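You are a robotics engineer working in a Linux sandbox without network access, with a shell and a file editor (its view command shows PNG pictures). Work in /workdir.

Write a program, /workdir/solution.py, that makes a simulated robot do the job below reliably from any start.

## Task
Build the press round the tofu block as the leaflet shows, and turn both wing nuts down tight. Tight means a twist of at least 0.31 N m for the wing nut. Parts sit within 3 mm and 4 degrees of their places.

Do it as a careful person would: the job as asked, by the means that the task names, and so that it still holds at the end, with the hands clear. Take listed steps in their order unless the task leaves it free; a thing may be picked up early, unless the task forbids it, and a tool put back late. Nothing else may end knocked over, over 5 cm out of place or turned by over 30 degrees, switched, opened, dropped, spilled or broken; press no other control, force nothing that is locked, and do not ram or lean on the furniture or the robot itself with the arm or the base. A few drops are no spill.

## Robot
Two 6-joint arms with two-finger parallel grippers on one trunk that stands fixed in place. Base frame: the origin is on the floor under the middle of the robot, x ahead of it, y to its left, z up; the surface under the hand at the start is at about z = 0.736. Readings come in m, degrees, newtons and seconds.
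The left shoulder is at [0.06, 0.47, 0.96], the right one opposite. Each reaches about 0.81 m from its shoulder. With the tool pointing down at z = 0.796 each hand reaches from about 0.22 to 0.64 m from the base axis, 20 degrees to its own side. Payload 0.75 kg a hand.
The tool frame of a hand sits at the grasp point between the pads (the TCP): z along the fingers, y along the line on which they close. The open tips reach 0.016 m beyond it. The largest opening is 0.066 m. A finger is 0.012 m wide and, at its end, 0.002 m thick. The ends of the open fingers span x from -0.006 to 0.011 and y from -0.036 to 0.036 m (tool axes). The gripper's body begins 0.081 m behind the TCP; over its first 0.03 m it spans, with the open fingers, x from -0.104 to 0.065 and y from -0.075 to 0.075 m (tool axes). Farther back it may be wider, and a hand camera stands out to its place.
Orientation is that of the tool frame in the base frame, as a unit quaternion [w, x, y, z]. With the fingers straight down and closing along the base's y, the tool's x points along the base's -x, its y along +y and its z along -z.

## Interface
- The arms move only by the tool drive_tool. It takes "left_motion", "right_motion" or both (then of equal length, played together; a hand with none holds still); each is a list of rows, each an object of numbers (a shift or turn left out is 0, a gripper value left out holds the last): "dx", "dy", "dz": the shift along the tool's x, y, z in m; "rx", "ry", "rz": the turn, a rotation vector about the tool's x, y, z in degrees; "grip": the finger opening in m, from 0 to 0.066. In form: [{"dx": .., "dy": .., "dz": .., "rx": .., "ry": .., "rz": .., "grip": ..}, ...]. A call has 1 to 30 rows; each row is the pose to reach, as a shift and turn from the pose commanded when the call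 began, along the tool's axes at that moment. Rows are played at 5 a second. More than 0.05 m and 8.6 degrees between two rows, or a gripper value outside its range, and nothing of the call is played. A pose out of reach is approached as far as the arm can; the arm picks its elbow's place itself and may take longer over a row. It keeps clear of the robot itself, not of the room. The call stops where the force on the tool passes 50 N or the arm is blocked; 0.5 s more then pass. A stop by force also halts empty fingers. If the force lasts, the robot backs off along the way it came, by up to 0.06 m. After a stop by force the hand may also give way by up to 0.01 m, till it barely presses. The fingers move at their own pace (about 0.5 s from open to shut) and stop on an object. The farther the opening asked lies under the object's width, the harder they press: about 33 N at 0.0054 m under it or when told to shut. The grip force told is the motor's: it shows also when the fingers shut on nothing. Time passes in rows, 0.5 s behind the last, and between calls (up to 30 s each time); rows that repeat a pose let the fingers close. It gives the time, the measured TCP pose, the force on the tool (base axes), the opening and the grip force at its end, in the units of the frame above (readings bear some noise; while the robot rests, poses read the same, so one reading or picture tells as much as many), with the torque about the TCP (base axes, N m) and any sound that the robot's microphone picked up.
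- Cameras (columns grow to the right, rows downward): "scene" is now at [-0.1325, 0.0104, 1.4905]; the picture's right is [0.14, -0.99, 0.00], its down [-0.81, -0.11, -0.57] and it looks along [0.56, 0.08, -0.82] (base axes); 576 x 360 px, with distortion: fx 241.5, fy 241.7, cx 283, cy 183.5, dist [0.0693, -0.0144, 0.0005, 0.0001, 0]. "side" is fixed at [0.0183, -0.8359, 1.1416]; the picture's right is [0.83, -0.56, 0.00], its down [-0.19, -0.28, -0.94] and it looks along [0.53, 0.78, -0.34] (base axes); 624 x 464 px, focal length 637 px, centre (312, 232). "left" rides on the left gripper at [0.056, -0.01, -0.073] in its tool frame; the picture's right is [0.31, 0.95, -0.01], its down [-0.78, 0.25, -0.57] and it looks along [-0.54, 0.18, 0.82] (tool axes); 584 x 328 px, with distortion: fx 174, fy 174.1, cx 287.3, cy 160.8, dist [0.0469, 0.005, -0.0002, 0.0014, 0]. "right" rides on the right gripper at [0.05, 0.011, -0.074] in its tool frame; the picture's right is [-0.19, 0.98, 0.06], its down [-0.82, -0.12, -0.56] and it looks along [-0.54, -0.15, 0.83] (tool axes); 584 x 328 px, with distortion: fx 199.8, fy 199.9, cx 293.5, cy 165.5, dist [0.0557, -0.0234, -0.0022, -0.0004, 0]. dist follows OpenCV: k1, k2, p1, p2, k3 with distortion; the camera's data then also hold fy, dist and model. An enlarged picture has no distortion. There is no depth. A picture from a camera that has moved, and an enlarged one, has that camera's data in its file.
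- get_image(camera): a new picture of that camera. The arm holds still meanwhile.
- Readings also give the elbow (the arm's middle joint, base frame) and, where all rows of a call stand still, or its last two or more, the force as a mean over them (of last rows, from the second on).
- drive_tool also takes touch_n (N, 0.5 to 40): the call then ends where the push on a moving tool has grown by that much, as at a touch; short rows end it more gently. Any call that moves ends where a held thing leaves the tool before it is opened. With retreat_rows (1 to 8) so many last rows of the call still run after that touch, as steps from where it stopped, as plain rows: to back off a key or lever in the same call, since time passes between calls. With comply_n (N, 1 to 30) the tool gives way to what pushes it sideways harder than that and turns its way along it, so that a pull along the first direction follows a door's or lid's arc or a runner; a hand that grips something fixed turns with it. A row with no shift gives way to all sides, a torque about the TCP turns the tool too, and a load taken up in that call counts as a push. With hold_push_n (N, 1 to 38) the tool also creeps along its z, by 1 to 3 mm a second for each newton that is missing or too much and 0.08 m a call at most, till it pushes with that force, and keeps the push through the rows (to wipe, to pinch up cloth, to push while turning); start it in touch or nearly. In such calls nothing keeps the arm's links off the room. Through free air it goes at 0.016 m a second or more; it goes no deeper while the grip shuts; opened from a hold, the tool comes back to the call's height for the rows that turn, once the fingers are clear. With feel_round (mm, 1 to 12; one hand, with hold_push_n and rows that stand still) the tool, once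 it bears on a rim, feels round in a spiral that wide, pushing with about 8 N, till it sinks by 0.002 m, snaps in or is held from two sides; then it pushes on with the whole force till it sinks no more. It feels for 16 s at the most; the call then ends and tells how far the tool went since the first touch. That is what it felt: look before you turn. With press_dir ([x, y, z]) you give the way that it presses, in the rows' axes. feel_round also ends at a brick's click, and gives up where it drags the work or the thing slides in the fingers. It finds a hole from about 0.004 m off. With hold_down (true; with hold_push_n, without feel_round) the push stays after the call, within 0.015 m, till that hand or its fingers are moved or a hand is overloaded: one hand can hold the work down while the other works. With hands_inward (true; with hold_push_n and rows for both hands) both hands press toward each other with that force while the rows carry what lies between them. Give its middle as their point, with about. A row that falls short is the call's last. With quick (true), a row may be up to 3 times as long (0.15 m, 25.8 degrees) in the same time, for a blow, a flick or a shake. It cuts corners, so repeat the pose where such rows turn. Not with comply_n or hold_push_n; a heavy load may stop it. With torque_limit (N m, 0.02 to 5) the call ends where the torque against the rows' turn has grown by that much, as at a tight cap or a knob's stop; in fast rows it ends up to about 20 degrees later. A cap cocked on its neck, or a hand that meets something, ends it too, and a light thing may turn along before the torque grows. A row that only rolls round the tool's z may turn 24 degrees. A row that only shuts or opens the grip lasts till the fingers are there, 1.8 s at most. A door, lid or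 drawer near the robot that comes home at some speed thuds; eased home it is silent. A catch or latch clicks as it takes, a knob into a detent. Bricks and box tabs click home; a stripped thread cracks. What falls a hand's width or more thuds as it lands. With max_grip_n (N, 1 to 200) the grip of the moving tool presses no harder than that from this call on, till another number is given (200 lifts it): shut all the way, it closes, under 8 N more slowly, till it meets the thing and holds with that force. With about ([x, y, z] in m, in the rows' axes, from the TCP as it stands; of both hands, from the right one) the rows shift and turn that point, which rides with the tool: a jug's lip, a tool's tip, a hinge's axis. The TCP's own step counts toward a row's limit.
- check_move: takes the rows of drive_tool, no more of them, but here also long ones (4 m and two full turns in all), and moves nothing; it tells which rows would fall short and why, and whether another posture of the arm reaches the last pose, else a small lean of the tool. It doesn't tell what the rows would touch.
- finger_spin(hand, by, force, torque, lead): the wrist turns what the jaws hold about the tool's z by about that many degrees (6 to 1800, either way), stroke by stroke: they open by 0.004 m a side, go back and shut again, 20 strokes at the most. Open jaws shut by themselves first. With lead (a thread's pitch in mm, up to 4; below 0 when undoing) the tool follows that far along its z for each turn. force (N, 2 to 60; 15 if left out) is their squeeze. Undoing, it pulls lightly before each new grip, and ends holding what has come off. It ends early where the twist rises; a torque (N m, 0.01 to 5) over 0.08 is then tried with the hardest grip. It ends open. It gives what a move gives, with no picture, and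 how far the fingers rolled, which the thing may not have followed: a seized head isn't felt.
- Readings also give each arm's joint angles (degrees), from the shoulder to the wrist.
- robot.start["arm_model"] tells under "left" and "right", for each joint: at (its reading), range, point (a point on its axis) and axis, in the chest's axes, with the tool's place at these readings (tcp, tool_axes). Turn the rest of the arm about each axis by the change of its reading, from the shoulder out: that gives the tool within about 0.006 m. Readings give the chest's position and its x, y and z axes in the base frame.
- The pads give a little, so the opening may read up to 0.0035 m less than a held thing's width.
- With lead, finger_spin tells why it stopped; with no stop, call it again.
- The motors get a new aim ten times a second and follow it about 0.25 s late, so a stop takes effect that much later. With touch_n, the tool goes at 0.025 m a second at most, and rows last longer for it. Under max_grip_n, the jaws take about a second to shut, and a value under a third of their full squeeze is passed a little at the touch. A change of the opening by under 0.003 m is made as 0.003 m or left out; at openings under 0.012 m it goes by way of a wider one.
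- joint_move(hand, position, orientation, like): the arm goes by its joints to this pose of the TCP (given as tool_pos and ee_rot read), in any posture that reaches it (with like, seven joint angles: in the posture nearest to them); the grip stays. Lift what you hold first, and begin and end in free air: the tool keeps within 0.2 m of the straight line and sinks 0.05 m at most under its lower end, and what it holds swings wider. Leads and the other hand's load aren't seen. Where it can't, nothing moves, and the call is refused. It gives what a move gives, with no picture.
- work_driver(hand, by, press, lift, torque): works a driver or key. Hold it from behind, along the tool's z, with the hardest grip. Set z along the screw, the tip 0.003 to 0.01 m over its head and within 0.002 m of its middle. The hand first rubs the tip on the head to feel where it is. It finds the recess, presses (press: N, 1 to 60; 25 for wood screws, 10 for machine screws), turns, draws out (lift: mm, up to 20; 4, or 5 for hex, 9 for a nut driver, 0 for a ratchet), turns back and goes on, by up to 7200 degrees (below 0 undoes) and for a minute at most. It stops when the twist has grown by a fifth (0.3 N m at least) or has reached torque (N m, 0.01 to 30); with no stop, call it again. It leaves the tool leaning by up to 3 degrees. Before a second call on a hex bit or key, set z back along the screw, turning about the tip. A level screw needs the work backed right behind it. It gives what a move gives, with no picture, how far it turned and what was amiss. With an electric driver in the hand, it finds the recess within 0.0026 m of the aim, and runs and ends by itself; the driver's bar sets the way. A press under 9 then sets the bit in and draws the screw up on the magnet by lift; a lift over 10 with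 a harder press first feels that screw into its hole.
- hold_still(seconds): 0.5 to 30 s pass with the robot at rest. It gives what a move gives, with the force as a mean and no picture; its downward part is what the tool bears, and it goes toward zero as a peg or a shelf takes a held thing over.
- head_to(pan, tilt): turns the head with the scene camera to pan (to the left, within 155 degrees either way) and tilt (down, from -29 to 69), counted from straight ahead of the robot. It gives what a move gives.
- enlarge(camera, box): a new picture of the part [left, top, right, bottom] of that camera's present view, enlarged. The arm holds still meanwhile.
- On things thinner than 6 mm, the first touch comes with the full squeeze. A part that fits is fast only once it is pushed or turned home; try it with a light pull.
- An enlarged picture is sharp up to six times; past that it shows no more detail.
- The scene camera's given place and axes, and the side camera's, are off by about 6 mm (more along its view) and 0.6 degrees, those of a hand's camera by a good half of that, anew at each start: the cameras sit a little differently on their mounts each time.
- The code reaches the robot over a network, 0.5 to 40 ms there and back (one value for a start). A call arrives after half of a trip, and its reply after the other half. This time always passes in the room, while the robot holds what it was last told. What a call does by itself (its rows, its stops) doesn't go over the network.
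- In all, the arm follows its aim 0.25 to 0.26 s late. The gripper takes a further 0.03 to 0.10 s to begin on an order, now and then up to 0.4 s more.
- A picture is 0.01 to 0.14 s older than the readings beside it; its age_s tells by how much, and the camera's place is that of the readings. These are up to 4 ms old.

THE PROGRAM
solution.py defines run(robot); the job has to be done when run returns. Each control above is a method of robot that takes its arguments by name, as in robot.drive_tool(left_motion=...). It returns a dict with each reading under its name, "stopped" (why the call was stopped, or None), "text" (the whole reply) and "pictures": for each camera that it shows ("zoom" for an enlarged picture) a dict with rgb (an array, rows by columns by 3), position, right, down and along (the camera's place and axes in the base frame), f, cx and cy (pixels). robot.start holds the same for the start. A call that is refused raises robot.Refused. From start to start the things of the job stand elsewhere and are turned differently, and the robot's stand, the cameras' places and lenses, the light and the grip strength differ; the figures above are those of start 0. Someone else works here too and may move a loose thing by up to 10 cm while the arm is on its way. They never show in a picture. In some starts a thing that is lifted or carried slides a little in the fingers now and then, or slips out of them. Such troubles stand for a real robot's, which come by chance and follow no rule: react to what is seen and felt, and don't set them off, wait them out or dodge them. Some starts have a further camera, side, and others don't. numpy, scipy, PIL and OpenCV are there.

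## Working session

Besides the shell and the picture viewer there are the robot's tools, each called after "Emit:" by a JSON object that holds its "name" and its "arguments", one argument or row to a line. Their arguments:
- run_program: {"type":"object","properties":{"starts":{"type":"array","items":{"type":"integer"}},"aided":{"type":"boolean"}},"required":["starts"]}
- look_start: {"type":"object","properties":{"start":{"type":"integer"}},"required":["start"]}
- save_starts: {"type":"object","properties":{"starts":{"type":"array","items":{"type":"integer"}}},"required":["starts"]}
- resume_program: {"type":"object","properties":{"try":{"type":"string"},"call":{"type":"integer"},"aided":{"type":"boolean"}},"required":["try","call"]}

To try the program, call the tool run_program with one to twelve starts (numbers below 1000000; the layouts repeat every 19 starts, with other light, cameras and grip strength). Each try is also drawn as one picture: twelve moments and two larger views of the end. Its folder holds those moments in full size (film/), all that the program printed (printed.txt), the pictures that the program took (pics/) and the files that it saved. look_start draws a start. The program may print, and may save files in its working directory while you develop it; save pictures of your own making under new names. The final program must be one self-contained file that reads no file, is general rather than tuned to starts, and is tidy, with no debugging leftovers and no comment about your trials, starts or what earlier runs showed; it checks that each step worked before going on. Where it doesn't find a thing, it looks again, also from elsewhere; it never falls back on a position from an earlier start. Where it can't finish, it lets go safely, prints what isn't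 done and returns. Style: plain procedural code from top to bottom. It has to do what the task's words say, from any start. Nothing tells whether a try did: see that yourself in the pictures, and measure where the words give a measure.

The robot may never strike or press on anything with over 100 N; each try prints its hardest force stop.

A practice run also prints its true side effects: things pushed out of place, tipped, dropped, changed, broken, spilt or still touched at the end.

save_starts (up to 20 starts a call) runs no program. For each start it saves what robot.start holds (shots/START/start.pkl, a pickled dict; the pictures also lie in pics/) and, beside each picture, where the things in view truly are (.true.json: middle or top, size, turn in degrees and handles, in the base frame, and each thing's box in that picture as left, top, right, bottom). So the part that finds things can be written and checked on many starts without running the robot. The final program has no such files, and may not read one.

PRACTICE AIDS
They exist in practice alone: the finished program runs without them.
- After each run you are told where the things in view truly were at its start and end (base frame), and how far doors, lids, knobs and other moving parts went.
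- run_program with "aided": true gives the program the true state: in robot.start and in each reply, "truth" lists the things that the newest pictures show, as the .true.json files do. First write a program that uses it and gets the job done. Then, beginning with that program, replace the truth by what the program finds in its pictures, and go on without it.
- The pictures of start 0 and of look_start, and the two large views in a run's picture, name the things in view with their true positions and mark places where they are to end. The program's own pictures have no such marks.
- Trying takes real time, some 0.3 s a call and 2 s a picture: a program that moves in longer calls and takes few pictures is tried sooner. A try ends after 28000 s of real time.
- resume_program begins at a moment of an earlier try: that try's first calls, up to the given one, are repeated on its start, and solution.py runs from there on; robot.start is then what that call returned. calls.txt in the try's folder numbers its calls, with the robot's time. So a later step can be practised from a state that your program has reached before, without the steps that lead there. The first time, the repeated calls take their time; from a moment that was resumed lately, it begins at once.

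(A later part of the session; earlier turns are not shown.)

```bash
cd /workdir && cat src/k_build.py
```

```text
# ---------------------------------------------------------------- building the press

# In the leaflet's order: a part's places on the base (x, y, z in mm, and its turn), how far above them it starts to
# engage, and the boards that it has to line up with.
STEPS = {"tofu": ([(0, 0, BED, 0)], 0, ()),
         "narrow side": ([(0, y, DECK, 0) for y in (-SIDE_Y, SIDE_Y)], 0, ()),
         "wide end": ([(x, 0, DECK, 90) for x in (-END_X, END_X)], 20, ("narrow side",)),
         "wide side": ([(0, y, DECK + 20, 0) for y in (-SIDE_Y, SIDE_Y)], 20, ("wide end",)),
         "narrow end": ([(x, 0, DECK + 40, 90) for x in (-END_X, END_X)], 20, ("wide side",)),
         "plate": ([(0, 0, BED + TOFU, 0)], 18, ("wide side", "narrow end")),
         "bar": ([(0, 0, BED + TOFU + PLATE, 0)], 40, ()),
         "collar": ([(x, 0, BED + TOFU + PLATE + BAR, 0) for x in (-ROD_X, ROD_X)], 22, ()),
         "nut": ([(x, 0, BED + TOFU + PLATE + BAR + COLLAR, 0) for x in (-ROD_X, ROD_X)], 12, ())}
TOLERANCES = {"tofu": 1.8 * MM, "narrow side": 1.3 * MM, "wide end": 2 * MM, "plate": 1.5 * MM}


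def free_places(cell, kind):
    return [place for place in STEPS[kind][0] if all(part["place"] != place for part in cell["built"])]


def place_pose(cell, place):
    return cell["base"]["pose"] @ level_pose(np.array(place[:3]) * cell["size"], place[3] * DEG)


def seat_pose(cell, kind, place):
    """Where a part is lowered. This follows the boards that are there; the first boards land clear of the bed."""
    seat = shift(outward(cell, place) * 2 * MM * (kind == "narrow side")) @ place_pose(cell, place)
    posts = carry_points(cell["base"]["pose"], np.array(box_corners((-END_X, -SIDE_Y, 0), (END_X, SIDE_Y, 0))[::2])
                         * cell["size"]) * [1, 1, 0] + Z * seat[2, 3]
    rates, moves = [], []
    for board in (part for part in cell["built"] if part["kind"] in STEPS[kind][2]):
        own = place_pose(cell, board["place"])
        motion = twist(offset_from(board["pose"], own), own[:3, 3])
        for post in posts:
            on_board, on_seat = (abs(carry_points(inverse(pose), post)[1]) < 5 * MM for pose in (own, seat))
            if on_board and (on_seat or kind == "plate"):
                rates.append(np.c_[X, Y, np.cross(Z, post - seat[:3, 3])][:2])
                moves.append((carry_points(motion, post) - post)[:2])
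    if rates:
        x, y, yaw = np.linalg.lstsq(np.concatenate(rates), np.concatenate(moves))[0]
        seat = twist(np.r_[x, y, 0, 0, 0, yaw], seat[:3, 3]) @ seat
    return seat


def aims_for(cell, kind):
    """The ways in which a part may be put into a free place, each with a cost."""
    turns = [turn(Z * yaw * DEG) for yaw in range(0, 360, {"collar": 90, "nut": 30}.get(kind, 180))]
    return [dict(place=place, turn=yaw, pose=place_pose(cell, place) @ yaw, hover=approach(cell, kind, place)[0, 2])
            for place in free_places(cell, kind) for yaw in turns]


def outward(cell, place):
    return cell["base"]["pose"][:3, :3] @ unit(np.r_[place[:2], 0])


def approach(cell, kind, place):
    """The shifts from a seat at which a part stops on its way in. The lowest boards come down wide of the tofu."""
    entry = STEPS[kind][1]
    stops = [(52, 9), (entry + 10, 4)] if place[2] == DECK else [(entry + 18, 0), (entry + 9, 0)]
    return np.array(stops + [(entry + 3, 0)]) @ [Z, outward(cell, place)] * cell["size"]


def lower_into(cell, arm, pose, height):
    """Lowers the load to that height over the pose. Where it catches, it is rubbed round, lifted and tried again.

    A wide end is not rubbed, as that would roll the loose boards under it over.
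    """
    goal, ends = pose @ inverse(arm["hold"]), load_ends(arm)
    aim = goal
    for offset in np.r_[np.zeros((3, 3)), ring_ways(4)[[0, 2, 1, 3]] * 1.2 * MM, [0 * Z]]:
        caught = sink(cell, arm, aim, ends, height + 0.5 * MM)
        if caught < height + 2.5 * MM:
            return True
        steer(cell, arm, goal, ends, 0, 1.2 * MM * (arm["held"]["kind"] != "wide end"))
        print('      rub', difference(goal, hand_pose(arm)) / U6)
        if height_over(arm, goal, ends) > caught - 1.5 * MM:
            aim = shift(offset) @ goal
            line_up(cell, arm, shift(Z * (caught + 2.5 * MM)) @ aim, ends, 0.8 * MM, False)
    return False


def best_aim(cell, arm, width):
    part = arm["held"]
    aims = aims_for(cell, part["kind"])
    costs = place_costs(cell, arm, part, aims, inverse(arm["hold"])[None], width)[:, 0]
    if not np.isfinite(costs.min()):
        raise Failed(f"the {part['kind']} sits badly in the fingers")
    if part["kind"] == "nut":
        costs += [0.5 * joints_for(arm, aim["pose"] @ inverse(arm["hold"]))[5] for aim in aims]
    print('   aim', aims[costs.argmin()]['place'], costs.min())
    return aims[costs.argmin()]


def bring_over(cell, arm, aim, stops):
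    """Takes the load to one stop over its seat after the other, by sight."""
    for stop in stops:
        check_load(cell, arm)
        seat = seat_pose(cell, arm["held"]["kind"], aim["place"]) @ aim["turn"]
        line_up(cell, arm, shift(stop) @ seat @ inverse(arm["hold"]), load_ends(arm),
                0.7 * MM + 0.15 * length(stop - stops[-1]))
    return seat


def press_view(cell):
    return scene_view(cell, carry_points(cell["base"]["pose"], 1.1 * cell["base"]["shape"]["corners"]))


def check_seat(cell, arm, part):
    """Checks that the part sits down in its place. Where the hand's camera doubts that, the head's one decides."""
    seen = look(cell, arm, part, np.r_[[1.5 * MM] * 3, 2 * DEG, DEG, DEG], part["pose"][:3, :3])
    seat = turned_like(place_pose(cell, part["place"]), part["pose"])
    offset = difference(seat, part["pose"])
    print('   PLACED', part["kind"], offset / U6)
    if seen and carry_points(part["pose"], part_ends(part))[:, 2].max() < seat[2, 3] + 3 * MM and length(offset[:3]) < 0.015:
        part["pose"] = twist(offset * [1, 1, 0, 0, 0, 1], seat[:3, 3]) @ seat
        return
    park(cell)
    doubted, part["pose"] = part["pose"], seat
    if not refit(cell, [press_view(cell)], [part], MM, DEG) or part["match"] < 0.85 or astray(cell, part) > 2.5 * MM:
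        part["pose"] = doubted
        raise Failed(f"the {part['kind']} does not sit down in its place")


def settle(cell, arm, place):
    """Slides the load, which rests on its seat, exactly into its place and lets go."""
    part = arm["held"]
    if part["kind"] in TOLERANCES and see_load(cell, arm):
        goal = turned_like(place_pose(cell, place), part["pose"]) @ inverse(arm["hold"])
        if abs(level_misses(arm, goal, load_ends(arm))).max() > 3.5 * MM:
            step_to(cell, arm, goal, load_ends(arm), False)
        centre(cell, arm, goal, load_ends(arm), 0.45 * TOLERANCES[part["kind"]], 1)
    let_go(cell, arm, 0.055)
    part["place"] = place
    check_seat(cell, arm, part)


def seat_part(cell, arm, aim, seat):
    """Lowers the load into the seat, draws it to the true place once it has engaged, and sets it down there."""
    if STEPS[arm["held"]["kind"]][2]:
        if not lower_into(cell, arm, seat, 5.5 * MM):
            return False
        seat = place_pose(cell, aim["place"]) @ aim["turn"]
        centre(cell, arm, seat @ inverse(arm["hold"]), load_ends(arm), 1.2 * MM, 0.5)
    if not lower_into(cell, arm, seat, 0):
        return False
    settle(cell, arm, aim["place"])
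    return True


def put_in(cell, arm, grip):
    part = arm["held"]
    aim = best_aim(cell, arm, grip["width"])
    stops = approach(cell, part["kind"], aim["place"])
    travel(cell, arm, joints_for(arm, shift(stops[0]) @ aim["pose"] @ inverse(arm["hold"])))
    for _ in range(3 if part["kind"] == "nut" else 2):
        seat = bring_over(cell, arm, aim, stops[1:])
        if start_nut(cell, arm, aim) if part["kind"] == "nut" else seat_part(cell, arm, aim, seat):
            cell["built"].append(part)
            return
    raise Failed(f"the {part['kind']} does not go into its place")


def astray(cell, part, ends=1.0):
    """How far a built part is from its place, at that share of the way from its middle to its farther end."""
    seat, points = turned_like(place_pose(cell, part["place"]), part["pose"]), ends * part_ends(part)
    return np.linalg.norm(carry_points(part["pose"], points) - carry_points(seat, points), axis=1).max()


def unbuild(cell, part):
    """Counts the part and all that rests on it as not built. Tells whether that can be, which a nut on top forbids."""
    later = list(STEPS)[list(STEPS).index(part["kind"]) + 1:]
    on_top = [other for other in cell["built"] if other["kind"] in later
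              and (part["kind"] != "collar" or other["place"][0] == part["place"][0])]
    free = all(other["kind"] != "nut" for other in on_top)
    cell["built"] = [other for other in cell["built"] if not (free and among(other, on_top + [part]))]
    return free


def inspect(cell):
    """Measures the press part by part, with the arms away. A part that has left its place is looked for."""
    park(cell)
    views, press = [press_view(cell)], press_parts(cell)
    if not refit(cell, views, press, 2 * MM, 1.5 * DEG):
        raise Failed("the press is not where it was")
    fit(views, press, [sliding(part, 0.7 * MM, 0.6 * DEG) for part in press], loose_parts(cell))
    for part in [part for part in cell["built"][::-1] if part["match"] < 0.8 and part["seen"] > 40]:
        faint = part["match"] < 0.5 and part["kind"] != "nut"
        print('  DOUBT', part['kind'], part['match'], part['seen'])
        if not refit(cell, views, [part], 2 * MM, 1.5 * DEG) and faint and unbuild(cell, part):
            forget_part(cell, part)
            raise Failed(f"the {part['kind']} has left its place")


def best_grip(cell, part, which):
    """The best plan for taking the part where it is by a grip with that property."""
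    grips, plans = grips_on(cell, part), []
    for arm in cell["arms"]:
        options = pick_options(cell, arm, part, subset(grips, grips[which]))
        plans += [dict(cost=cost, arm=arm, grip=subset(options, 0)) for cost in options["cost"][:1]]
    return cheapest(plans)


def straighten(cell):
    """Measures the press, and sets right the lowest parts for as long as nothing holds them in their places.

    If the tofu has shifted under the upper boards, these are taken off again, once.
    """
    for lap in range(4):
        inspect(cell)
        print('  INSPECT', *['%s %.2f %s' % (p['kind'][::7], p['match'], (offset_from(p['pose'], place_pose(cell, p['place'])) / U6)[[0, 1, 5]]) for p in cell['built']])
        if 5 < len(cell["built"]) < 10 and astray(cell, cell["built"][0]) > 2.9 * MM and not cell["rebuilt"]:
            cell.update(rebuilt=True, built=cell["built"][:5])
            clear_press(cell)
        count = len(cell["built"])
        movable = cell["built"][:3 if count < 5 else int(count == 5)] + cell["built"][9:] * (count == 10)
        strays = [part for part in movable if astray(cell, part) > TOLERANCES[part["kind"]] * (1 + 0.2 * lap)]
        plan = best_grip(cell, strays[0], "placing") if strays else dict(cost=np.inf)
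        if not np.isfinite(plan["cost"]):
            return
        print('ADJUST', strays[0]['kind'], '%.1f' % plan['cost'], plan['arm']['side'], gd(plan['grip']))
        take_hold(cell, plan["arm"], strays[0], plan["grip"], grip_force(strays[0]))
        settle(cell, plan["arm"], strays[0]["place"])


def clear_press(cell):
    """Takes off whatever lies on the press without being in a place, from the top down."""
    for part in sorted(loose_parts(cell), key=lambda part: -centre_of(part)[2]):
        if centre_of(part)[2] > TABLE + DECK * MM and gaps(part["shape"], [part["pose"]], press_parts(cell))[0] < 0.025:
            plan = best_grip(cell, part, "balanced")
            if not np.isfinite(plan["cost"]):
                raise Failed(f"the {part['kind']} can't be taken off the press")
            print('CLEAR', part['kind'], '%.1f' % plan['cost'], plan['arm']['side'], gd(plan['grip']))
            pick_up(cell, plan["arm"], part, plan["grip"])
            put_away(cell, plan["arm"], part["pose"])


def build_in(cell, kind):
    clear_press(cell)
    straighten(cell)
    park(cell)
    cell["press view"] = press_view(cell)
    for _ in range(7):
        aims = aims_for(cell, kind)
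        plan = cheapest(plan_transfer(cell, part, aims) for part in loose_parts(cell) if part["kind"] == kind)
        if not np.isfinite(plan["cost"]):
            raise Failed(f"no {kind} is found where a hand can take it")
        print('PLAN', plan['part']['kind'], '%.1f' % plan['cost'], plan['arm']['side'], gd(plan['grip']) if 'grip' in plan else 'DRAG', (plan['slide'], difference(plan['part']['pose'], plan['spot']) / U6) if 'spot' in plan else '')
        if "drag" in plan:
            drag(cell, plan)
        elif "spot" in plan:
            stage(cell, plan)
        elif fallen(plan["part"]):
            stage(cell, dict(plan, spot=plan["part"]["pose"], slide=False))
        else:
            pick_up(cell, plan["arm"], plan["part"], plan["grip"])
            put_in(cell, plan["arm"], plan["grip"])
            return
    raise Failed(f"the {kind} could not be brought within reach")
```

```bash
cd /workdir && grep -n "PLAN\|Trouble\|NEAR\|near \|review\|pressing\|STOP" runs/030_start59/out.txt | tail -50 | cut -c1-200; ls runs/030_start59 | grep near | head -30
```

```text
241:PLAN wide side 0.3 left at [ 0.  0. 29.] tilt -12 lean 0 w12 o38 
280:PLAN wide side 1.1 left at [ 0.  0. 29.] tilt -24 lean -7 w12 o38 
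312:PLAN narrow end 0.4 right at [10.  0. 11.] tilt -24 lean 0 w12 o38 
346:PLAN narrow end 1.2 right at [ 0.  0. 11.] tilt -42 lean 7 w12 o38 
359:Trouble: the narrow end sits badly in the fingers.
375:  review
376:  near narrow end 0.99/379 [ 506.5 -350.5    9.5] [-29.3  -0.1   0.1]
377:  [524] NEAR narrow end [ 508.  -352.   745.6] True
379:PLAN narrow end 0.7 right at [ 0.  0. 11.] tilt 42 lean 0 w12 o38 
506:PLAN plate 0.2 right at [ 0.  0. 16.] tilt 12 lean 0 w23 o49 
541:PLAN bar 7.0 left at [104.   0.  12.] tilt -34 lean -15 w27 o53 (np.True_, array([-71.6,  82. ,   0. ,   0. ,   0. ,  15. ]))
548:  review bar 1.00 [ 1.7 -0.4  1. ]
549:PLAN bar 0.1 left at [0. 0. 5.] tilt -12 lean 0 w27 o53 
600:PLAN collar 0.0 left at [0. 0. 4.] tilt -0 lean 0 w20 o46 
633:PLAN collar 0.5 left at [0. 0. 6.] tilt 34 lean 0 w20 o46 
642:  [829] STOP drive_tool stopped in row 30 (left hand): the held thing left the tool; the commanded pose is now the measured one
644:Trouble: stopped in row 30 (left hand): the held thing left the tool; the commanded pose is now the measured one.
646:  review
647:  near collar 0.98/201 [451.4 -51.6   4.5] [  77.5   -1.  -179.7]
648:  [853] NEAR collar [448.  -52.  746.4] True
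650:PLAN collar 0.0 right at [0. 0. 4.] tilt -0 lean 0 w20 o36 
682:PLAN nut 0.0 right at [0. 3. 9.] tilt 0 lean 0 w40 o66 
721:PLAN nut 8.5 right at [-14.   0.  11.] tilt -48 lean -15 w4 o30 (np.False_, array([-259.8,  445.2,    0. ,    0. ,    0. ,   90. ]))
738:  review nut 0.70 [0. 0. 0.] LOST
739:  near nut 0.67/27 [360.2  25.3  22.4] [ -81.4    4.  -150. ]
740:  [1003] NEAR nut [350.4  21.2 745.5] False
741:  near nut 0.52/133 [340.8  58.9  79.2] [ 25.   12.8 -20.4]
742:  [1015] NEAR nut [374.6  72.9 743.9] False
743:  near nut 0.80/5 [349.4  16.3  65.4] [100.4 -21.9  78.4]
744:  [1027] NEAR nut [398.7  -9.9 745.5] False
745:  near nut 0.39/39 [776.3  28.7   9.5] [-1.1  0.   0. ]
746:  [1052] NEAR nut [578.2 131.6 745.5] False
747:  near nut 0.29/142 [811.4 162.9   9.5] [126.2   0.    0. ]
748:  [1063] NEAR nut [640.3 135.1 745.5] False
749:  near nut 0.37/73 [840.7 -70.1   9.5] [109.2   0.    0. ]
750:  [1076] NEAR nut [709.3 121.3 745.5] False
751:  near nut 0.90/249 [ 768.4 -305.9    8.2] [-168.    -0.7   92.7]
752:  [1101] NEAR nut [ 768.  -306.7  743.9] True
753:Trouble: no nut is found where a hand can take it.
754:  review
756:Trouble: no nut is found where a hand can take it.
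757:  review
759:Trouble: no nut is found where a hand can take it.
760:  review
762:Trouble: no nut is found where a hand can take it.
763:  review
765:Trouble: no nut is found where a hand can take it.
766:  review
768:Trouble: no nut is found where a hand can take it.
771:built 14 real 2173 Trouble: no nut is found where a hand can take it. Trouble: no nut is found where a hand can take it. Trouble: no nut is found where a hand can take it. Trouble: no nut is found
near1003.pkl
near1015.pkl
near1027.pkl
near1052.pkl
near1063.pkl
near1076.pkl
near1101.pkl
near1101_0.jpg
near1101_1.jpg
near1101_2.jpg
near1101_3.jpg
near134.pkl
near134_0.jpg
near134_1.jpg
near134_2.jpg
near134_3.jpg
near524.pkl
near524_0.jpg
near524_1.jpg
near524_2.jpg
near524_3.jpg
near853.pkl
near853_0.jpg
near853_1.jpg
near853_2.jpg
near853_3.jpg
```

```bash
cd /workdir && cat src/h_plan.py
```

```text
# ---------------------------------------------------------------- choosing grips and ways

# Ways to pinch a part, in mm: turns of the closing line, width, places along and across that line, heights of the
# fingertips, top of the faces.
PINCHES = {"tofu": [([0], 50, 0, (0, 10, 20, 32, 44), (12, 18, 24), 38)],
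           "dish": [([90], 3, 71, (0, 12, 24), (6, 7.5), 12), ([0], 3, 39, (0, 28, 56), (6, 7.5), 12)],
           "narrow side": [([0], 12, 0, (0, 20, 40, 52), (7, 11), 20), ([90], 11.25, 79.4, (0,), (12.5, 14), 20)],
           "wide end": [([0], 12, 0, (0, 10, 20, 47), (26, 32), 40)],
           "wide side": [([0], 12, 0, (0, 20, 40, 52), (25, 30, 32), 40)],
           "narrow end": [([0], 12, 0, (0, 10, 20, 47), (7, 11), 20)],
           "plate": [([0], 24, 0, (0, 14, 27), (17, 22, 25), 33)],
           "bar": [([0], 28, 0, (0, 20, 45, 80, 108), (5, 9, 12), 18)],
           "collar": [(range(0, 180, 15), 21, 0, (0,), (4, 6), 10)],
           "nut": [([-20, 0, 20], 16, 0, (0,), (4, 6), 10), ([90], WING_SPAN, 0, (0,), (9,), 20),
                   ([0], WING, 0, (15, 17), (11,), 19)]}
# Ways to pinch a part that has fallen over, from any side: closing line, width, and x, y and z of the middle.
FALLEN_PINCHES = {"tofu": [(Y, 50, (0,), 0, (20,)), (Z, 40, (0,), 10, (20,))],
                  "narrow side": [(X, 11.25, (79.4,), 0, (15, 16.5)), (Y, 12, (0, 40), 0, (4, 10)),
                                  (Z, 20, (0, 40), 0, (10,))],
                  "wide end": [(X, 11.25, (47.4,), 0, (3.5, 5, 35, 36.5)), (Y, 12, (0, 20), 0, (10, 30)),
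                               (Z, 40, (0, 20), 0, (20,))],
                  "wide side": [(X, 11.25, (79.4,), 0, (3.5, 5, 35, 36.5)), (Y, 12, (0, 40), 0, (10, 30)),
                                (Z, 40, (0, 40), 0, (20,))],
                  "narrow end": [(Y, 12, (20,), 0, (10,)), (Z, 20, (18,), 0, (10,))],
                  "plate": [(Y, 55, (0, 20), 0, (6,)), (Y, 24, (0, 20), 0, (23,)), (Z, 12, (0, 20), 19, (6,))],
                  "bar": [(Y, 28, (0, 45), 0, (9,)), (Z, 18, (0, 45), 5, (9,))],
                  "collar": [(X, 21, (0,), 0, (5,)), (Z, 10, (0,), 0, (5,))],
                  "nut": [(X, WING_SPAN, (0,), 0, (11.5, 14))]}
# By how many degrees a part may lean when it is let go, and still come to stand.
RIGHTING = {"tofu": 46, "narrow side": 12, "wide end": 7, "wide side": 7, "narrow end": 12, "plate": 55, "bar": 50,
            "collar": 50, "nut": 38}
TILTS, LEANS = (0, 12, 24, 34, 42, 48), (0, 7, 15, 22, 29, 36, 42)
SAFE_OFFSET = {"tofu": 12, "plate": 25}
FINGERTIP = np.r_[2.7, 0, TIP] * MM


def both_signs(values):
    return sorted({sign * value for value in values for sign in (-1, 1)})


def combinations(*choices):
    return np.array(list(itertools.product(*choices)), float).T


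def pinch_poses(tips, spin, tilt, lean, flip):
    """Tool poses with the fingertips at these points, tilted about the closing line and leaning across it."""
    poses = np.tile(np.eye(4), (len(spin), 1, 1))
    poses[:, :3, :3] = (Rotation.from_euler("ZYX", np.c_[spin, 180 + tilt, lean] * DEG)
                        * Rotation.from_rotvec(np.outer(flip * DEG, Z))).as_matrix()
    poses[:, :3, 3] = tips
    return poses @ shift(-FINGERTIP)


def fallen(part):
    return part["pose"][2, 2] < 0.9


def slant_costs(tools):
    slant = np.arccos(np.clip(-tools[..., 2, 2], -1, 1)) / DEG
    return np.where(slant < 52, 0.3 * (slant / 45) ** 2 + 2 * ramp(slant, 40, 52) ** 2, np.inf)


def upright_grips(part, spins, width, aside, places, heights, top):
    """Grips from above on a standing part. A board that is pinched askew settles square."""
    kind, size, safe = part["kind"], part["shape"]["size"], SAFE_OFFSET.get(part["kind"], 45)
    side, place, tilt, lean, spin, height, flip = combinations(
        *(both_signs(values) for values in ((aside,), places, TILTS, LEANS if len(places) > 1 else (0,))),
        spins, heights, (0, 180))
    tips = Rotation.from_rotvec(np.outer(spin * DEG, Z)).apply(np.c_[place, side, height]) * size
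    depth = top - height - width / 2 * abs(np.tan(lean * DEG)) * np.cos(tilt * DEG) + 5 * abs(np.sin(tilt * DEG))
    cost = (0.6 * (tilt / 45) ** 2 + (lean / 10) ** 2 + np.minimum((place / safe) ** 2, 1.5)
            + 0.05 * (height - heights[0]) + np.where(depth > 1, 6 * ramp(depth, 6, 1) ** 2, np.inf))
    balanced = (abs(place) < 1.2 * safe) & (kind != "dish") & ((lean == 0) | (kind != "tofu"))
    coaxial = shift(X * FINGERTIP * (width == WING_SPAN))
    return dict(pose=pinch_poses(tips, spin, tilt, lean, flip) @ coaxial,
                settled=pinch_poses(tips, spin, tilt, lean * (width not in (BOARD, WING)), flip) @ coaxial,
                placing=(tilt == 0) & (width == WING_SPAN) if kind == "nut" else balanced & (abs(lean) < 10),
                balanced=balanced, width=np.full(len(cost), width * size), depth=depth * size, cost=cost)


def fallen_grips(part, line, width, places, aside, heights):
    size = part["shape"]["size"]
    *middle, tilt, lean, beyond, flip = combinations(
        both_signs(places), both_signs([aside]), heights, range(0, 360, 5), [0] if line[0] else both_signs(LEANS[::2]),
        (0, 2, 4), (0, 180))
    poses = turn(np.cross(Y, line) * 90 * DEG) @ pinch_poses(0, 0 * tilt, tilt, lean, flip)
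    poses[:, :3, 3] += (np.transpose(middle) + poses[:, :3, 2] * (beyond - width * abs(lean) / 120)[:, None]) * size
    cost = slant_costs(part["pose"] @ poses) + 0.1 * (4 - beyond) + abs(middle[0]) / 150 + (lean / 12) ** 2
    return dict(pose=poses, settled=poses, placing=cost < 0, balanced=lean == 0, width=np.full(len(cost), width * size),
                depth=np.full(len(cost), 0.01), cost=cost)


def grips_on(cell, part):
    """Poses of the tool in the part's frame, with their widths and costs. One that has failed before costs more."""
    pinches, maker = (FALLEN_PINCHES, fallen_grips) if fallen(part) else (PINCHES, upright_grips)
    families = [maker(part, *pinch) for pinch in pinches[part["kind"]]]
    grips = {name: np.concatenate([family[name] for family in families]) for name in families[0]}
    return ranked(grips, sum(0.6 * (abs(grips["pose"] - pose).max((1, 2)) < 0.05)
                             for kind, pose in cell["failed grips"] if kind == part["kind"]))


def subset(grips, which):
    return {name: values[which] for name, values in grips.items()}


def ranked(grips, extra):
    """The grips with that much more cost, the cheapest first and without those that can't be."""
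    costs = grips["cost"] + extra
    return subset(dict(grips, cost=costs), np.argsort(costs)[:np.isfinite(costs).sum()])


def obstacles(cell, *but):
    """What a hand has to keep clear of. Guards keep it well off the tofu's top and out from under the bar."""
    guards = [dict(shape=cell["shapes"][part["kind"] + " guard"], pose=part["pose"])
              for part in cell["built"] if part["kind"] in ("tofu", "bar") and not among(part, but)]
    return [body for body in cell["parts"] + cell["fixtures"] if not among(body, but)] + guards


def reach_costs(arm, poses):
    joints = joints_for(arm, poses)
    costs = (ramp(joints[..., 2], 55 * DEG, 26 * DEG) ** 2 + ramp(joints[..., 4], 35 * DEG, 14 * DEG) ** 2
             + ramp(abs(joints[..., 5]), 150 * DEG, 168 * DEG) + 0.5 * ramp(joints[..., 1], 66 * DEG, 69 * DEG))
    return np.where(within_limits(joints), costs, np.inf)


def room_costs(arm, poses, openings, bodies, wanted):
    """What it costs that the hand has less than the wanted room; room under the fingertips counts threefold."""
    rooms = np.zeros(len(poses))
    for opening in np.unique(openings):
        own = poses[openings == opening]
        shape = gripper_shape(min(opening, OPEN), arm["mount"][:3, 3])
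        room = gaps(shape, own, bodies, wanted)
        tight = (room > 0) & (room < wanted)
        room[tight] = np.minimum(3 * room[tight], gaps(shape, shift(Z * 4 * MM) @ own[tight], bodies, wanted))
        rooms[openings == opening] = np.minimum(room, 3 * (lowest(shape, own) - TABLE))
    return np.where(rooms > 0, 4 * ramp(rooms, wanted, 0) ** 2, np.inf)


def hand_costs(arm, poses, openings, bodies, wanted, hover=HOVER):
    """How hard it is for the arm to come down to these poses with the wanted room round its hand; inf if it can't."""
    costs = np.maximum(reach_costs(arm, poses), reach_costs(arm, shift(Z * hover) @ poses))
    reached = np.isfinite(costs)
    costs[reached] += room_costs(arm, poses[reached], np.broadcast_to(openings, costs.shape)[reached], bodies, wanted)
    return costs


def openings_for(widths):
    return np.clip(widths + np.c_[[26, 16, 8]] * MM, 0.013, OPEN)


def pick_options(cell, arm, part, grips):
    """The grips by which the arm can take the part, each with its opening, the best first."""
    bodies = obstacles(cell, part) if part["kind"] == "dish" else obstacles(cell)
    openings = openings_for(grips["width"])
    costs = np.array([hand_costs(arm, part["pose"] @ grips["pose"], opening, bodies, 7 * MM) for opening in openings])
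    return ranked(dict(grips, opening=np.choose(costs.argmin(0), openings)), costs.min(0))


def place_costs(cell, arm, part, aims, tools, widths):
    """For each aim (a pose for the part, and how far above it must hover) and grip, how hard it is to get there."""
    return np.array([hand_costs(arm, aim["pose"] @ tools, widths + 4 * MM, obstacles(cell, part), 5 * MM, aim["hover"])
                     for aim in aims])


def placing_grips(cell, arm, part, aims, grips):
    """The grips by which the arm can put the part in, the best first. It may swing a little between the fingers."""
    grips = subset(grips, grips["placing"])
    tools, firsts, same = np.unique(grips["settled"], axis=0, return_index=True, return_inverse=True)
    costs = [place_costs(cell, arm, part, aims, tools @ turn(Y * swing * DEG, FINGERTIP), grips["width"][firsts]).min(0)
             for swing in (0, -3, 3)]
    return ranked(grips, (costs[0] + np.isinf(costs[1:]).sum(0))[same.ravel()])


def rest_options(arm, part, tools, widths):
    """Ways to leave the part on the table, and what each costs with each grip. Under 10, it comes to stand.

    A narrow end that lies flat can only be stood up by way of its end; what is upside down is first tipped over.
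    """
    kind, shares = part["kind"], np.linspace(0, 1, 5)
    rests = [(0, RIGHTING[kind] * share + over, 1.5 * share ** 2)
             for share in shares for over in {0, -180 * (kind in REVERSIBLE)}]
    rests += [(90, 0, 10)] * (kind == "narrow end") + [(0, 90, 20), (0, 125, 30), (0, 140, 30)]
    pitch, roll, cost = np.r_[rests, np.multiply(rests, [-1, -1, 1])].T
    poses = lying_poses(part["shape"], np.c_[np.zeros((len(cost), 4)), pitch, roll] * DEG)
    return poses, cost[:, None] + [slant_costs(pose @ tools) + room_costs(arm, pose @ tools, widths + 0.01, [], 7 * MM)
                                   for pose in poses]


def righting_grips(arm, part, grips):
    """The grips that bring a fallen part nearest to standing, the best first."""
    grips = subset(grips, grips["balanced"])
    costs = rest_options(arm, part, grips["pose"], grips["width"])[1].min(0)
    costs -= (costs + room_costs(arm, part["pose"] @ grips["pose"], grips["width"] + 0.01, [part], MM)).min(initial=99)
    return ranked(grips, np.where(costs < 6, costs.clip(0), np.inf))


def free_motions(cell, group, keep_clear=()):
    """Motions over the table that would leave these parts at a free spot."""
    origin = group[0]["pose"][:3, 3]
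    places = np.mgrid[0.28:0.66:0.025, -0.55:0.56:0.025, 0:1].reshape(3, -1).T + Z * origin[2]
    turns = [turn(Z * yaw * DEG, origin) for yaw in range(-90, 91, 15)]
    places = places[np.linalg.norm(places - origin, axis=1) < (0.75 if group[0]["kind"] == "nut" else 0.3)]
    motions = np.array([shift(place - origin) @ yaw for place in places for yaw in turns])
    for part in group:
        spots = motions @ part["pose"]
        far = (spots[:, 0, :3] @ part["shape"]["corners"].T).max(1) + spots[:, 0, 3]
        motions = motions[(far < 0.68) & (gaps(part["shape"], spots, obstacles(cell, *group) + list(keep_clear)) > 0.02)]
    return motions


def slide_track(origin, motions):
    """The motions on the way to these, for a slide in which the origin goes straight."""
    start = shift(origin)
    return np.array([[twist(whole * share, origin) for share in np.linspace(0, 1, 9)[1:]]
                     for whole in (difference(start, motion @ start) for motion in motions)]).reshape(-1, 8, 4, 4)


def staging_plan(cell, group, motions, onward):
    """The best way to give the parts one of these motions by the last of them; onward is what each motion costs."""
    best, part = dict(cost=np.inf), group[-1]
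    origin, others = group[0]["pose"][:3, 3], obstacles(cell, *group)
    shifts = (motions @ np.r_[origin, 1])[:, :3] - origin
    costs = onward + 3 * np.linalg.norm(shifts, axis=1) + 0.5 * (1 - motions[:, 0, 0])
    good = np.argsort(costs)[:600]
    tracks, costs = slide_track(origin, motions[good]) @ part["pose"], costs[good]
    room = gaps(part["shape"], tracks.reshape(-1, 4, 4), others).reshape(-1, 8)
    slides = room.min(1, initial=1) > min(8 * MM, gaps(part["shape"], [part["pose"]], others)[0])
    for arm in cell["arms"] if len(good) else []:
        options = pick_options(cell, arm, part, grips_on(cell, part))
        for grip in (subset(options, number) for number in range(min(len(options["cost"]), 80))):
            tools = tracks @ [between(grip["pose"], grip["settled"], share) for share in np.linspace(0, 1, 9)[1:]]
            totals = grip["cost"] + costs + np.where(slides, 0, 0.7 if grip["balanced"] else np.inf)
            few = np.argsort(totals + reach_costs(arm, tools[:, -1]))[:8]
            if totals[few].min() < best["cost"]:
                on_way = hand_costs(arm, tools[few].reshape(-1, 4, 4), grip["opening"], others, 7 * MM).reshape(-1, 8)
                sliding_too = slides[few] & (on_way.max(1) < on_way[:, -1] + 1 + grip["cost"])
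                totals = grip["cost"] + costs[few] + np.where(
                    sliding_too, on_way.max(1), on_way[:, -1] + (0.7 if grip["balanced"] else np.inf))
                if totals.min() < best["cost"]:
                    best = dict(cost=totals.min(), arm=arm, part=part, grip=grip, group=group,
                                slide=sliding_too[totals.argmin()], tools=tools[few[totals.argmin()]],
                                spot=tracks[few[totals.argmin()], -1])
    return best


def with_dish(cell, part):
    """The part, and its dish if it lies on one."""
    return [part] + [dish for dish in parts_of(cell, "dish")
                     if part["kind"] == "tofu" and length(centre_of(dish) - centre_of(part)) < 0.04]


def retake_costs(arm, part, grips, motions, others):
    """For each motion of the part, how hard it would be afterwards to take it by the best of these grips."""
    result = np.full(len(motions), np.inf)
    for number in range(min(len(grips["cost"]), 12)):
        tool, openings = part["pose"] @ grips["pose"][number], openings_for(grips["width"][number])[:, 0]
        cost = grips["cost"][number] + room_costs(arm, np.array([tool] * 3), openings, [part], 7 * MM).min()
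        open_yet = result > cost + reach_costs(arm, motions @ tool) + 0.3
        result[open_yet] = np.minimum(result[open_yet],
                                      cost + hand_costs(arm, motions[open_yet] @ tool, openings[0], others, 0.015))
    return result


def plan_transfer(cell, part, aims):
    """How to take the part: to one of its aims or to stand it up, or first to a spot where it can be gripped better."""
    group, grips = with_dish(cell, part), grips_on(cell, part)
    placings = [(arm, righting_grips(arm, part, grips) if fallen(part) else placing_grips(cell, arm, part, aims, grips))
                for arm in cell["arms"]]
    plans = [dict(cost=np.inf)]
    for arm, placing in placings:
        options = pick_options(cell, arm, part, placing)
        plans += [dict(cost=cost, arm=arm, part=part, grip=subset(options, 0)) for cost in options["cost"][:1]]
    detour = 2 if part["kind"] == "tofu" else 1.2
    if cheapest(plans)["cost"] > detour:
        motions = free_motions(cell, group)
        onward = [retake_costs(arm, part, placing, motions, obstacles(cell, *group)) for arm, placing in placings]
        plans.append(staging_plan(cell, group, motions, detour + np.min(onward, 0)))
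        if cheapest(plans)["cost"] > 8:
            above = motions @ shift(part["pose"][:3, 3] + Z * HOVER) @ turn(Y * np.pi)
            onward = np.min([reach_costs(arm, above) for arm in cell["arms"]], 0)
            onward[np.linalg.norm((above - part["pose"])[:, :2, 3], axis=1) < 0.05] = np.inf
            plans.append(staging_plan(cell, group, motions, 8 + onward))
            plans += [drag_plan(cell, hard) for hard in group if hard["kind"] != "tofu"]
    return cheapest(plans)


def touch_poses(arm, spot, beyond=0):
    """Tool poses, reaching out from the shoulder, in which the shut fingers lie on that spot and so many mm beyond."""
    bearing = np.arctan2(*(spot - arm["shoulder"])[1::-1]) / DEG
    spin, tilt, flip = combinations(bearing + np.r_[-25, 0, 25], (10, 18, 25, 32, 39, 45, 52, 58), (0, 180))
    poses = pinch_poses(spot, spin, -tilt, 0 * tilt, flip) @ shift(Z * beyond * MM)
    poses[:, :3, 3] += poses[:, :3, 0] * np.where(poses[:, 2:3, 0] > 0, 5 + 0.37 * beyond, -5 - 0.2 * beyond) * MM
    return poses


def drag_plan(cell, part):
    """How to draw a part nearer without tipping it, with the shut fingers laid over a far edge of its top."""
    plans, others, shape = [], obstacles(cell, part), part["shape"]
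    normals = unit(shape["face1"] + shape["face2"]) @ part["pose"][:3, :3].T
    edges = carry_points(part["pose"], shape["core"]) + shape["radius"][:, None] * normals
    feet = edges[edges[:, 2] < edges[:, 2].min() + MM]
    for arm in cell["arms"]:
        inward = unit((arm["shoulder"] - centre_of(part)) * [1, 1, 0])
        steadiness = ((feet @ inward).max() - edges @ inward) / (edges[:, 2] - feet[0, 2] + 2 * MM)
        merits = normals @ (Z - inward) * (shape["trust"] == 1) * ramp(steadiness, 0.3, 1.1)
        spots = edges[merits >= 0.93 * merits.max()]
        for spot, aside in itertools.product(spots[len(spots) // 28::len(spots) // 14 + 1], (-30, 0, 30)):
            tools = touch_poses(arm, spot, 9)
            motion = shift(carry_points(turn(Z * aside * DEG), 0.06 * inward))
            costs = (hand_costs(arm, shift(Z * 6 * MM) @ tools, 0.0, others + [part], 4 * MM, 0.01)
                     + hand_costs(arm, motion @ tools, 0.0, others, 7 * MM, 0.015)) / 2
            costs += 9 + 3 * tools[:, 2, 2] + 0.3 * tools[:, 2, 0] + abs(aside) / 40
            costs += 4 * ramp(gaps(shape, [motion @ part["pose"]], others), 0.015, 0)
            plans.append(dict(cost=costs.min(), arm=arm, part=part, tool=tools[costs.argmin()], drag=motion))
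    return cheapest(plans)


def cheapest(plans):
    return min(plans, key=lambda plan: plan["cost"], default=dict(cost=np.inf))


def raised(arm, joints, level):
    """The joints with the tool lifted to that height over the table, drawn in where the reach needs it."""
    pose = shift(Z * max(0, TABLE + level - true_pose(arm, joints)[2, 3])) @ arm_frames(arm, joints)[-1]
    wrist = carry_points(pose, -HAND * Z) - arm["shoulder"]
    excess = max(0, length(wrist[:2]) - np.sqrt(0.601 ** 2 - wrist[2] ** 2))
    return np.clip(solve_joints(arm, shift(-unit(wrist * [1, 1, 0]) * excess) @ pose), LOWEST, HIGHEST)


def clear_path(cell, arm, goal):
    """The lowest way to these joints on which the hand and its load keep clear of everything."""
    hand = gripper_shape(max(arm["opening"], arm["grip"]), arm["mount"][:3, 3])
    loads = [(hand, np.eye(4))] + ([(arm["held"]["shape"], arm["hold"])] if arm["held"] else [])
    bodies = obstacles(cell, arm["held"])
    for level in np.arange(0.03, 0.31, 0.03):
        path = [raised(arm, arm["joints"], level), raised(arm, goal, level), goal]
        poses = np.array([true_pose(arm, joints) for joints in np.linspace(path[0], path[1], 30)])
        if all(min(gaps(shape, poses @ hold, bodies).min(), lowest(shape, poses @ hold).min() - TABLE) > 0.014
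               for shape, hold in loads):
            break
    return path


def travel(cell, arm, goal):
    follow(cell, [(arm, clear_path(cell, arm, goal))], 0.02 if arm["held"] else 0.03)
    forget_error(arm, LOCAL)


def parked_joints(arm):
    return solve_joints(arm, shift((0.26, 0.62 * np.sign(arm["shoulder"][1]), TABLE + 0.28)) @ turn(Y * np.pi))


def park(cell, *but):
    """Takes the arms out of the head's view and out of each other's way."""
    for arm in cell["arms"]:
        if not among(arm, but) and length(arm["joints"] - parked_joints(arm)) > 10 * DEG:
            travel(cell, arm, parked_joints(arm))
```

```bash
cd /workdir && sed -n 719,740p runs/030_start59/out.txt | cut -c1-200; ls runs/030_start59 | grep "look9[5-9]" ; cat m.py; cat /tmp/f.py | head -30; sed -n 1,20p t13.py
```

```text
  checkpoint 959
  INSPECT t 0.00 [-1.4  0.4  0.6] ns 0.92 [ 0.9 -0.6  0. ] ns 1.00 [ 0.9 -0.6 -0.3] wd 1.00 [0.6 0.1 0.4] wd 0.94 [ 0.9 -0.4 -0.5] wd 0.96 [ 0.3 -0.1 -0.1] wd 1.00 [ 0.8 -0.   0.5] ne 0.98 [ 0.8 -0.1 
PLAN nut 8.5 right at [-14.   0.  11.] tilt -48 lean -15 w4 o30 (np.False_, array([-259.8,  445.2,    0. ,    0. ,    0. ,   90. ]))
  [966] look nut m 0.89/170 views 0.93 0.87 0.00 hand [-0.  -0.  -0.5 -0.  -0.  -0. ] moved [-0.9  0.2  0.   0.   0.   0.4]
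      centre [ 0.3  0.8 -0.5  0.3  0.2  0.1] 0.9
      sink 1.4 [-1.1 -0.2  1.3  0.3 -0.1 -0. ]
      sink -0.8 [ 0.1  0.2  0.1  0.4 -0.7  0.1]
      centre [ 0.1  0.2  0.1  0.4 -0.7  0.1] 0.4
   pick miss [-0.1 -0.2 -0.1 -0.4  0.7 -0.1] opening 2.5999999999999996 of 3.5576982175607124
  [975] look nut m 0.87/183 views 0.85 0.87 0.00 hand [0. 0. 0. 0. 0. 0.] moved [-0.3  1.5  0.8  1.1  3.6  0.1]
  [975] look nut m 0.87/184 views 0.84 0.88 0.00 hand [0. 0. 0. 0. 0. 0.] moved [-0.3  1.5  0.9  1.1  3.6  0.1]
   spot inf False [ 763.9 -345.     0. ] [149.2   0.    0. ]
  [979] look nut m 0.84/180 views 0.83 0.84 0.00 hand [0. 0. 0. 0. 0. 0.] moved [-0.4  0.4  0.2 -0.1  0.1  0.1]
  [979] look nut m 0.84/170 views 0.83 0.84 0.00 hand [0. 0. 0. 0. 0. 0.] moved [ 0.3 -0.3 -0.3  0.7  0.1  0. ]
      centre [-15.8  -2.   -1.1   1.   -1.1   1. ] 15.7
      centre [-3.9  0.7 12.5  2.6 -7.2  0.7] 2.1
      centre [-1.7 -0.1 17.5  2.6 -8.1  0.3] 1.8
      sink 23.0 [-5.9  0.6 29.5  0.6 -2.2  1.5]
      opened 28.6
  review nut 0.70 [0. 0. 0.] LOST
  near nut 0.67/27 [360.2  25.3  22.4] [ -81.4    4.  -150. ]
  [1003] NEAR nut [350.4  21.2 745.5] False
look952_0.jpg
look952_1.jpg
look952_2.jpg
look957_0.jpg
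look957_1.jpg
look957_2.jpg
look966_0.jpg
look966_1.jpg
look966_2.jpg
look975_0.jpg
look975_1.jpg
look975_2.jpg
look979_0.jpg
look979_1.jpg
look979_2.jpg
# m.py run cols scale names...
import sys,glob,cv2,numpy as np
run=glob.glob('/workdir/runs/%03d_*'%int(sys.argv[1]) if sys.argv[1].isdigit() else '/workdir/runs/'+sys.argv[1])[0]; cols=int(sys.argv[2]); W=int(sys.argv[3])
fs=[f for n in sys.argv[4:] for f in sorted(glob.glob(run+'/'+n))]; ims=[cv2.imread(f) for f in fs]
ims=[cv2.resize(i,(W,W*i.shape[0]//i.shape[1]),interpolation=cv2.INTER_AREA if i.shape[1]>W else cv2.INTER_CUBIC) for i in ims]; h=max(i.shape[0] for i in ims)
M=np.zeros((h*((len(ims)+cols-1)//cols),W*cols,3),np.uint8)
for k,i in enumerate(ims):
    cv2.putText(i,fs[k].split('/')[-1][:-4],(3,12),0,.4,(0,255,255)); M[(k//cols)*h:(k//cols)*h+i.shape[0],(k%cols)*W:(k%cols+1)*W]=i
cv2.imwrite('/tmp/m.png',M)
from t13 import *
import builtins
def eul(P): return (Rotation.from_matrix(P[:3,:3]).as_euler('ZYX')/DEG).round()
import warnings; warnings.simplefilter('ignore')
run=sys.argv[1]; n=sorted(int(f.split('cell')[1][:-4]) for f in glob.glob('runs/%s/cell*'%run))[1]
c=loadcell('runs/'+run,n); c['failed grips']=[]
rng=np.random.default_rng(1)
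for p in loose_parts(c):
    if p['kind']=='dish' or (len(sys.argv)>2 and p['kind'] not in sys.argv[2:]): continue
    P0=p['pose']; r={'nut':123,'plate':125}.get(p['kind'],90)*rng.choice([-1,1])
    p['pose']=lying_poses(p['shape'],np.array([[*P0[:2,3],P0[2,3]-TABLE,yaw_of(P0),0,r*DEG]]))[0]
    print('==',p['kind'],P0[:2,3].round(2),eul(p['pose']))
    for i in range(6):
        if not fallen(p): break
        t=time.time(); pl=plan_transfer(c,p,[])
        if not np.isfinite(pl['cost']): print('  NONE'); break
        print('  %.0fs %.1f'%(time.time()-t,pl['cost']),pl['arm']['side'],'DRAG' if 'drag' in pl else ('w%.0f slant %.0f'%(pl['grip']['width']/MM,np.arccos(-(p['pose']@pl['grip']['pose'])[2,2])/DEG)),'slide' if pl.get('slide') else 'carry' if 'spot' in pl else '',end='')
        if 'drag' in pl: p['pose']=pl['drag']@p['pose']; print()
        elif pl.get('slide'): p['pose']=pl['spot']; print(pl['spot'][:2,3].round(2),eul(pl['spot']))
        else:
            a=pl['arm']; a.update(held=p,hold=inverse(pl['grip']['pose']),opening=pl['grip']['width'],taken_from=p['pose']); t=time.time()
            s,st=free_spot(c,a,pl.get('spot',p['pose'])); a['held']=None
            p['pose']=level_pose(np.r_[s[:2,3],TABLE],yaw_of(s)) if st else s
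            if time.time()-t>8: print('   slow',time.time()-t)
    p['pose']=P0
from sim import *
import glob
def loadcell(run,n):
    c=pickle.load(open('%s/cell%03d.pkl'%(run,n),'rb')); c['shapes']=part_shapes(c['size'])
    for p,s in zip(c['parts'],c['sizes']): p['shape']=finished(dish_shape(),s) if p['kind']=='dish' else c['shapes'][p['kind']]
    return c
def dishvar(L,W,H,size):
    shape = new_shape()
    add_solid(shape, box_corners((-L+3, -W+3, 0), (L-3, W-3, DISH_FLOOR)), BLUE)
    for out, along, far, half in ((X, Y, L, W-10), (-X, Y, L, W-10), (Y, X, W, L-10), (-Y, X, W, L-10)):
        a, b = out * far + along * half, out * far - along * half
        add_line(shape, a + H * Z, b + H * Z, out, Z, 1.0, BLUE)
        add_line(shape, a - 2 * out, b - 2 * out, out, -Z, 1.0, BLUE, 0.5)
        add_line(shape, a + H * Z - 3 * out, b + H * Z - 3 * out, -out, Z, 0.5, BLUE, 0.5)
        add_solid(shape, box_corners(b - 3 * out - 5 * along, a + 5 * along + H * Z), BLUE)
    return finished(shape,size)
if __name__=='__main__':
  ims=[]
  for run in ['runs/009_start21','runs/009_start24','runs/009_start4','runs/009_start8','runs/007_start1','runs/007_start3']:
    L,P=pics(run); T=[r['truth'] for n,k,r in L if n=='enlarge'][0]
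```

```bash
cd /workdir && grep -n "PLAN\|Trouble\|NEAR\|near \|review\|STOP\|TRUE\|ADJUST" runs/030_start6/out.txt | tail -42 | cut -c1-170; ls runs/030_start6 | grep near | grep pkl
```

```text
106:   TRUE yaw -91.0 t 1.0 ns 0.6
109:PLAN narrow side 1.7 left at [79. -0. 14.] tilt -0 lean -24 w11 o19 
139:   TRUE yaw -91.0 t 1.0 ns 0.6 ns 1.3
142:ADJUST narrow side 0.8 right at [79. -0. 12.] tilt -0 lean -12 w11 o19
162:ADJUST narrow side 0.8 right at [79. -0. 12.] tilt -0 lean -12 w11 o19
190:PLAN wide end 1.1 right at [-47.   0.  26.] tilt 0 lean 0 w12 o38 
371:Trouble: the wide end does not go into its place.
382:  review dish 0.80 [ 6.8 -2.8 -0.2]
383:  near wide end 0.98/422 [ 331.  -175.3   19.9] [179.9   0.    0. ]
384:  [473] NEAR wide end [ 332.  -176.   755.9] True
386:Trouble: the narrow side has left its place.
387:  review dish 0.79 [ 1.  -1.1  0.8]
388:  near narrow side 1.00/12 [399. -28.  10.] [89.8  0.   0. ]
389:  [491] NEAR narrow side [396. -68. 742.] True
395:Trouble: the narrow side is not where it was.
396:  review dish 0.78 [ 0.4 -0.4  0.2]
397:  near narrow side 1.00/12 [399. -28.  10.] [89.8  0.   0. ]
398:  [513] NEAR narrow side [396. -68. 742.] True
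404:Trouble: the narrow side is not where it was.
405:  review dish 0.78 [ 0.1 -0.1 -0.3]
406:  near narrow side 1.00/14 [399. -28.  10.] [89.8  0.   0. ]
407:  [535] NEAR narrow side [396. -68. 742.] False
408:  near narrow side 0.76/18 [ 844.6 -179.5   10. ] [155.2   0.    0. ]
409:  [547] NEAR narrow side [400.   8. 742.] True
411:ADJUST narrow side 1.0 left at [79. -0. 14.] tilt -0 lean -24 w11 o19
431:Trouble: no narrow side is found where a hand can take it.
432:  review dish 0.79 [-0.1  0.1  0.1] narrow side 0.70 [0. 0. 0.] LOST
433:  near narrow side 0.50/36 [ 818.2 -173.1   10. ] [127.2   0.    0. ]
434:  [595] NEAR narrow side [748.  76. 742.] False
435:  near narrow side 0.74/13 [ 844.1 -180.1   10. ] [154.4   0.    0. ]
436:  [607] NEAR narrow side [372.  28. 742.] False
437:  near narrow side 0.93/299 [615.8 214.5  29.8] [-86.7  -0.1   1.3]
438:  [618] NEAR narrow side [620. 276. 742.] False
439:  near narrow side 1.00/49 [685.9 192.2   6. ] [ 101.3   -0.3 -151.2]
440:  [643] NEAR narrow side [716. 148. 746.] False
441:  near narrow side 0.32/314 [ 777.8 -148.8   10. ] [88.6  0.   0. ]
442:  [655] NEAR narrow side [ 700. -216.  742.] False
443:  near narrow side 1.00/7 [808.7 -72.7  10. ] [43.9  0.   0. ]
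444:  [667] NEAR narrow side [436. 148. 742.] True
446:Trouble: no narrow side is found where a hand can take it.
448:   TRUE yaw -91.0 t 1.0 ns !(0.3 7.2 0.1 0) ns 1.2
449:built 2 real 1413 Trouble: the wide end does not go into its place. Trouble: the narrow side has left its place. Trouble: the narrow side is not where it was. Trouble
near473.pkl
near491.pkl
near513.pkl
near535.pkl
near547.pkl
near595.pkl
near607.pkl
near618.pkl
near643.pkl
near655.pkl
near667.pkl
```

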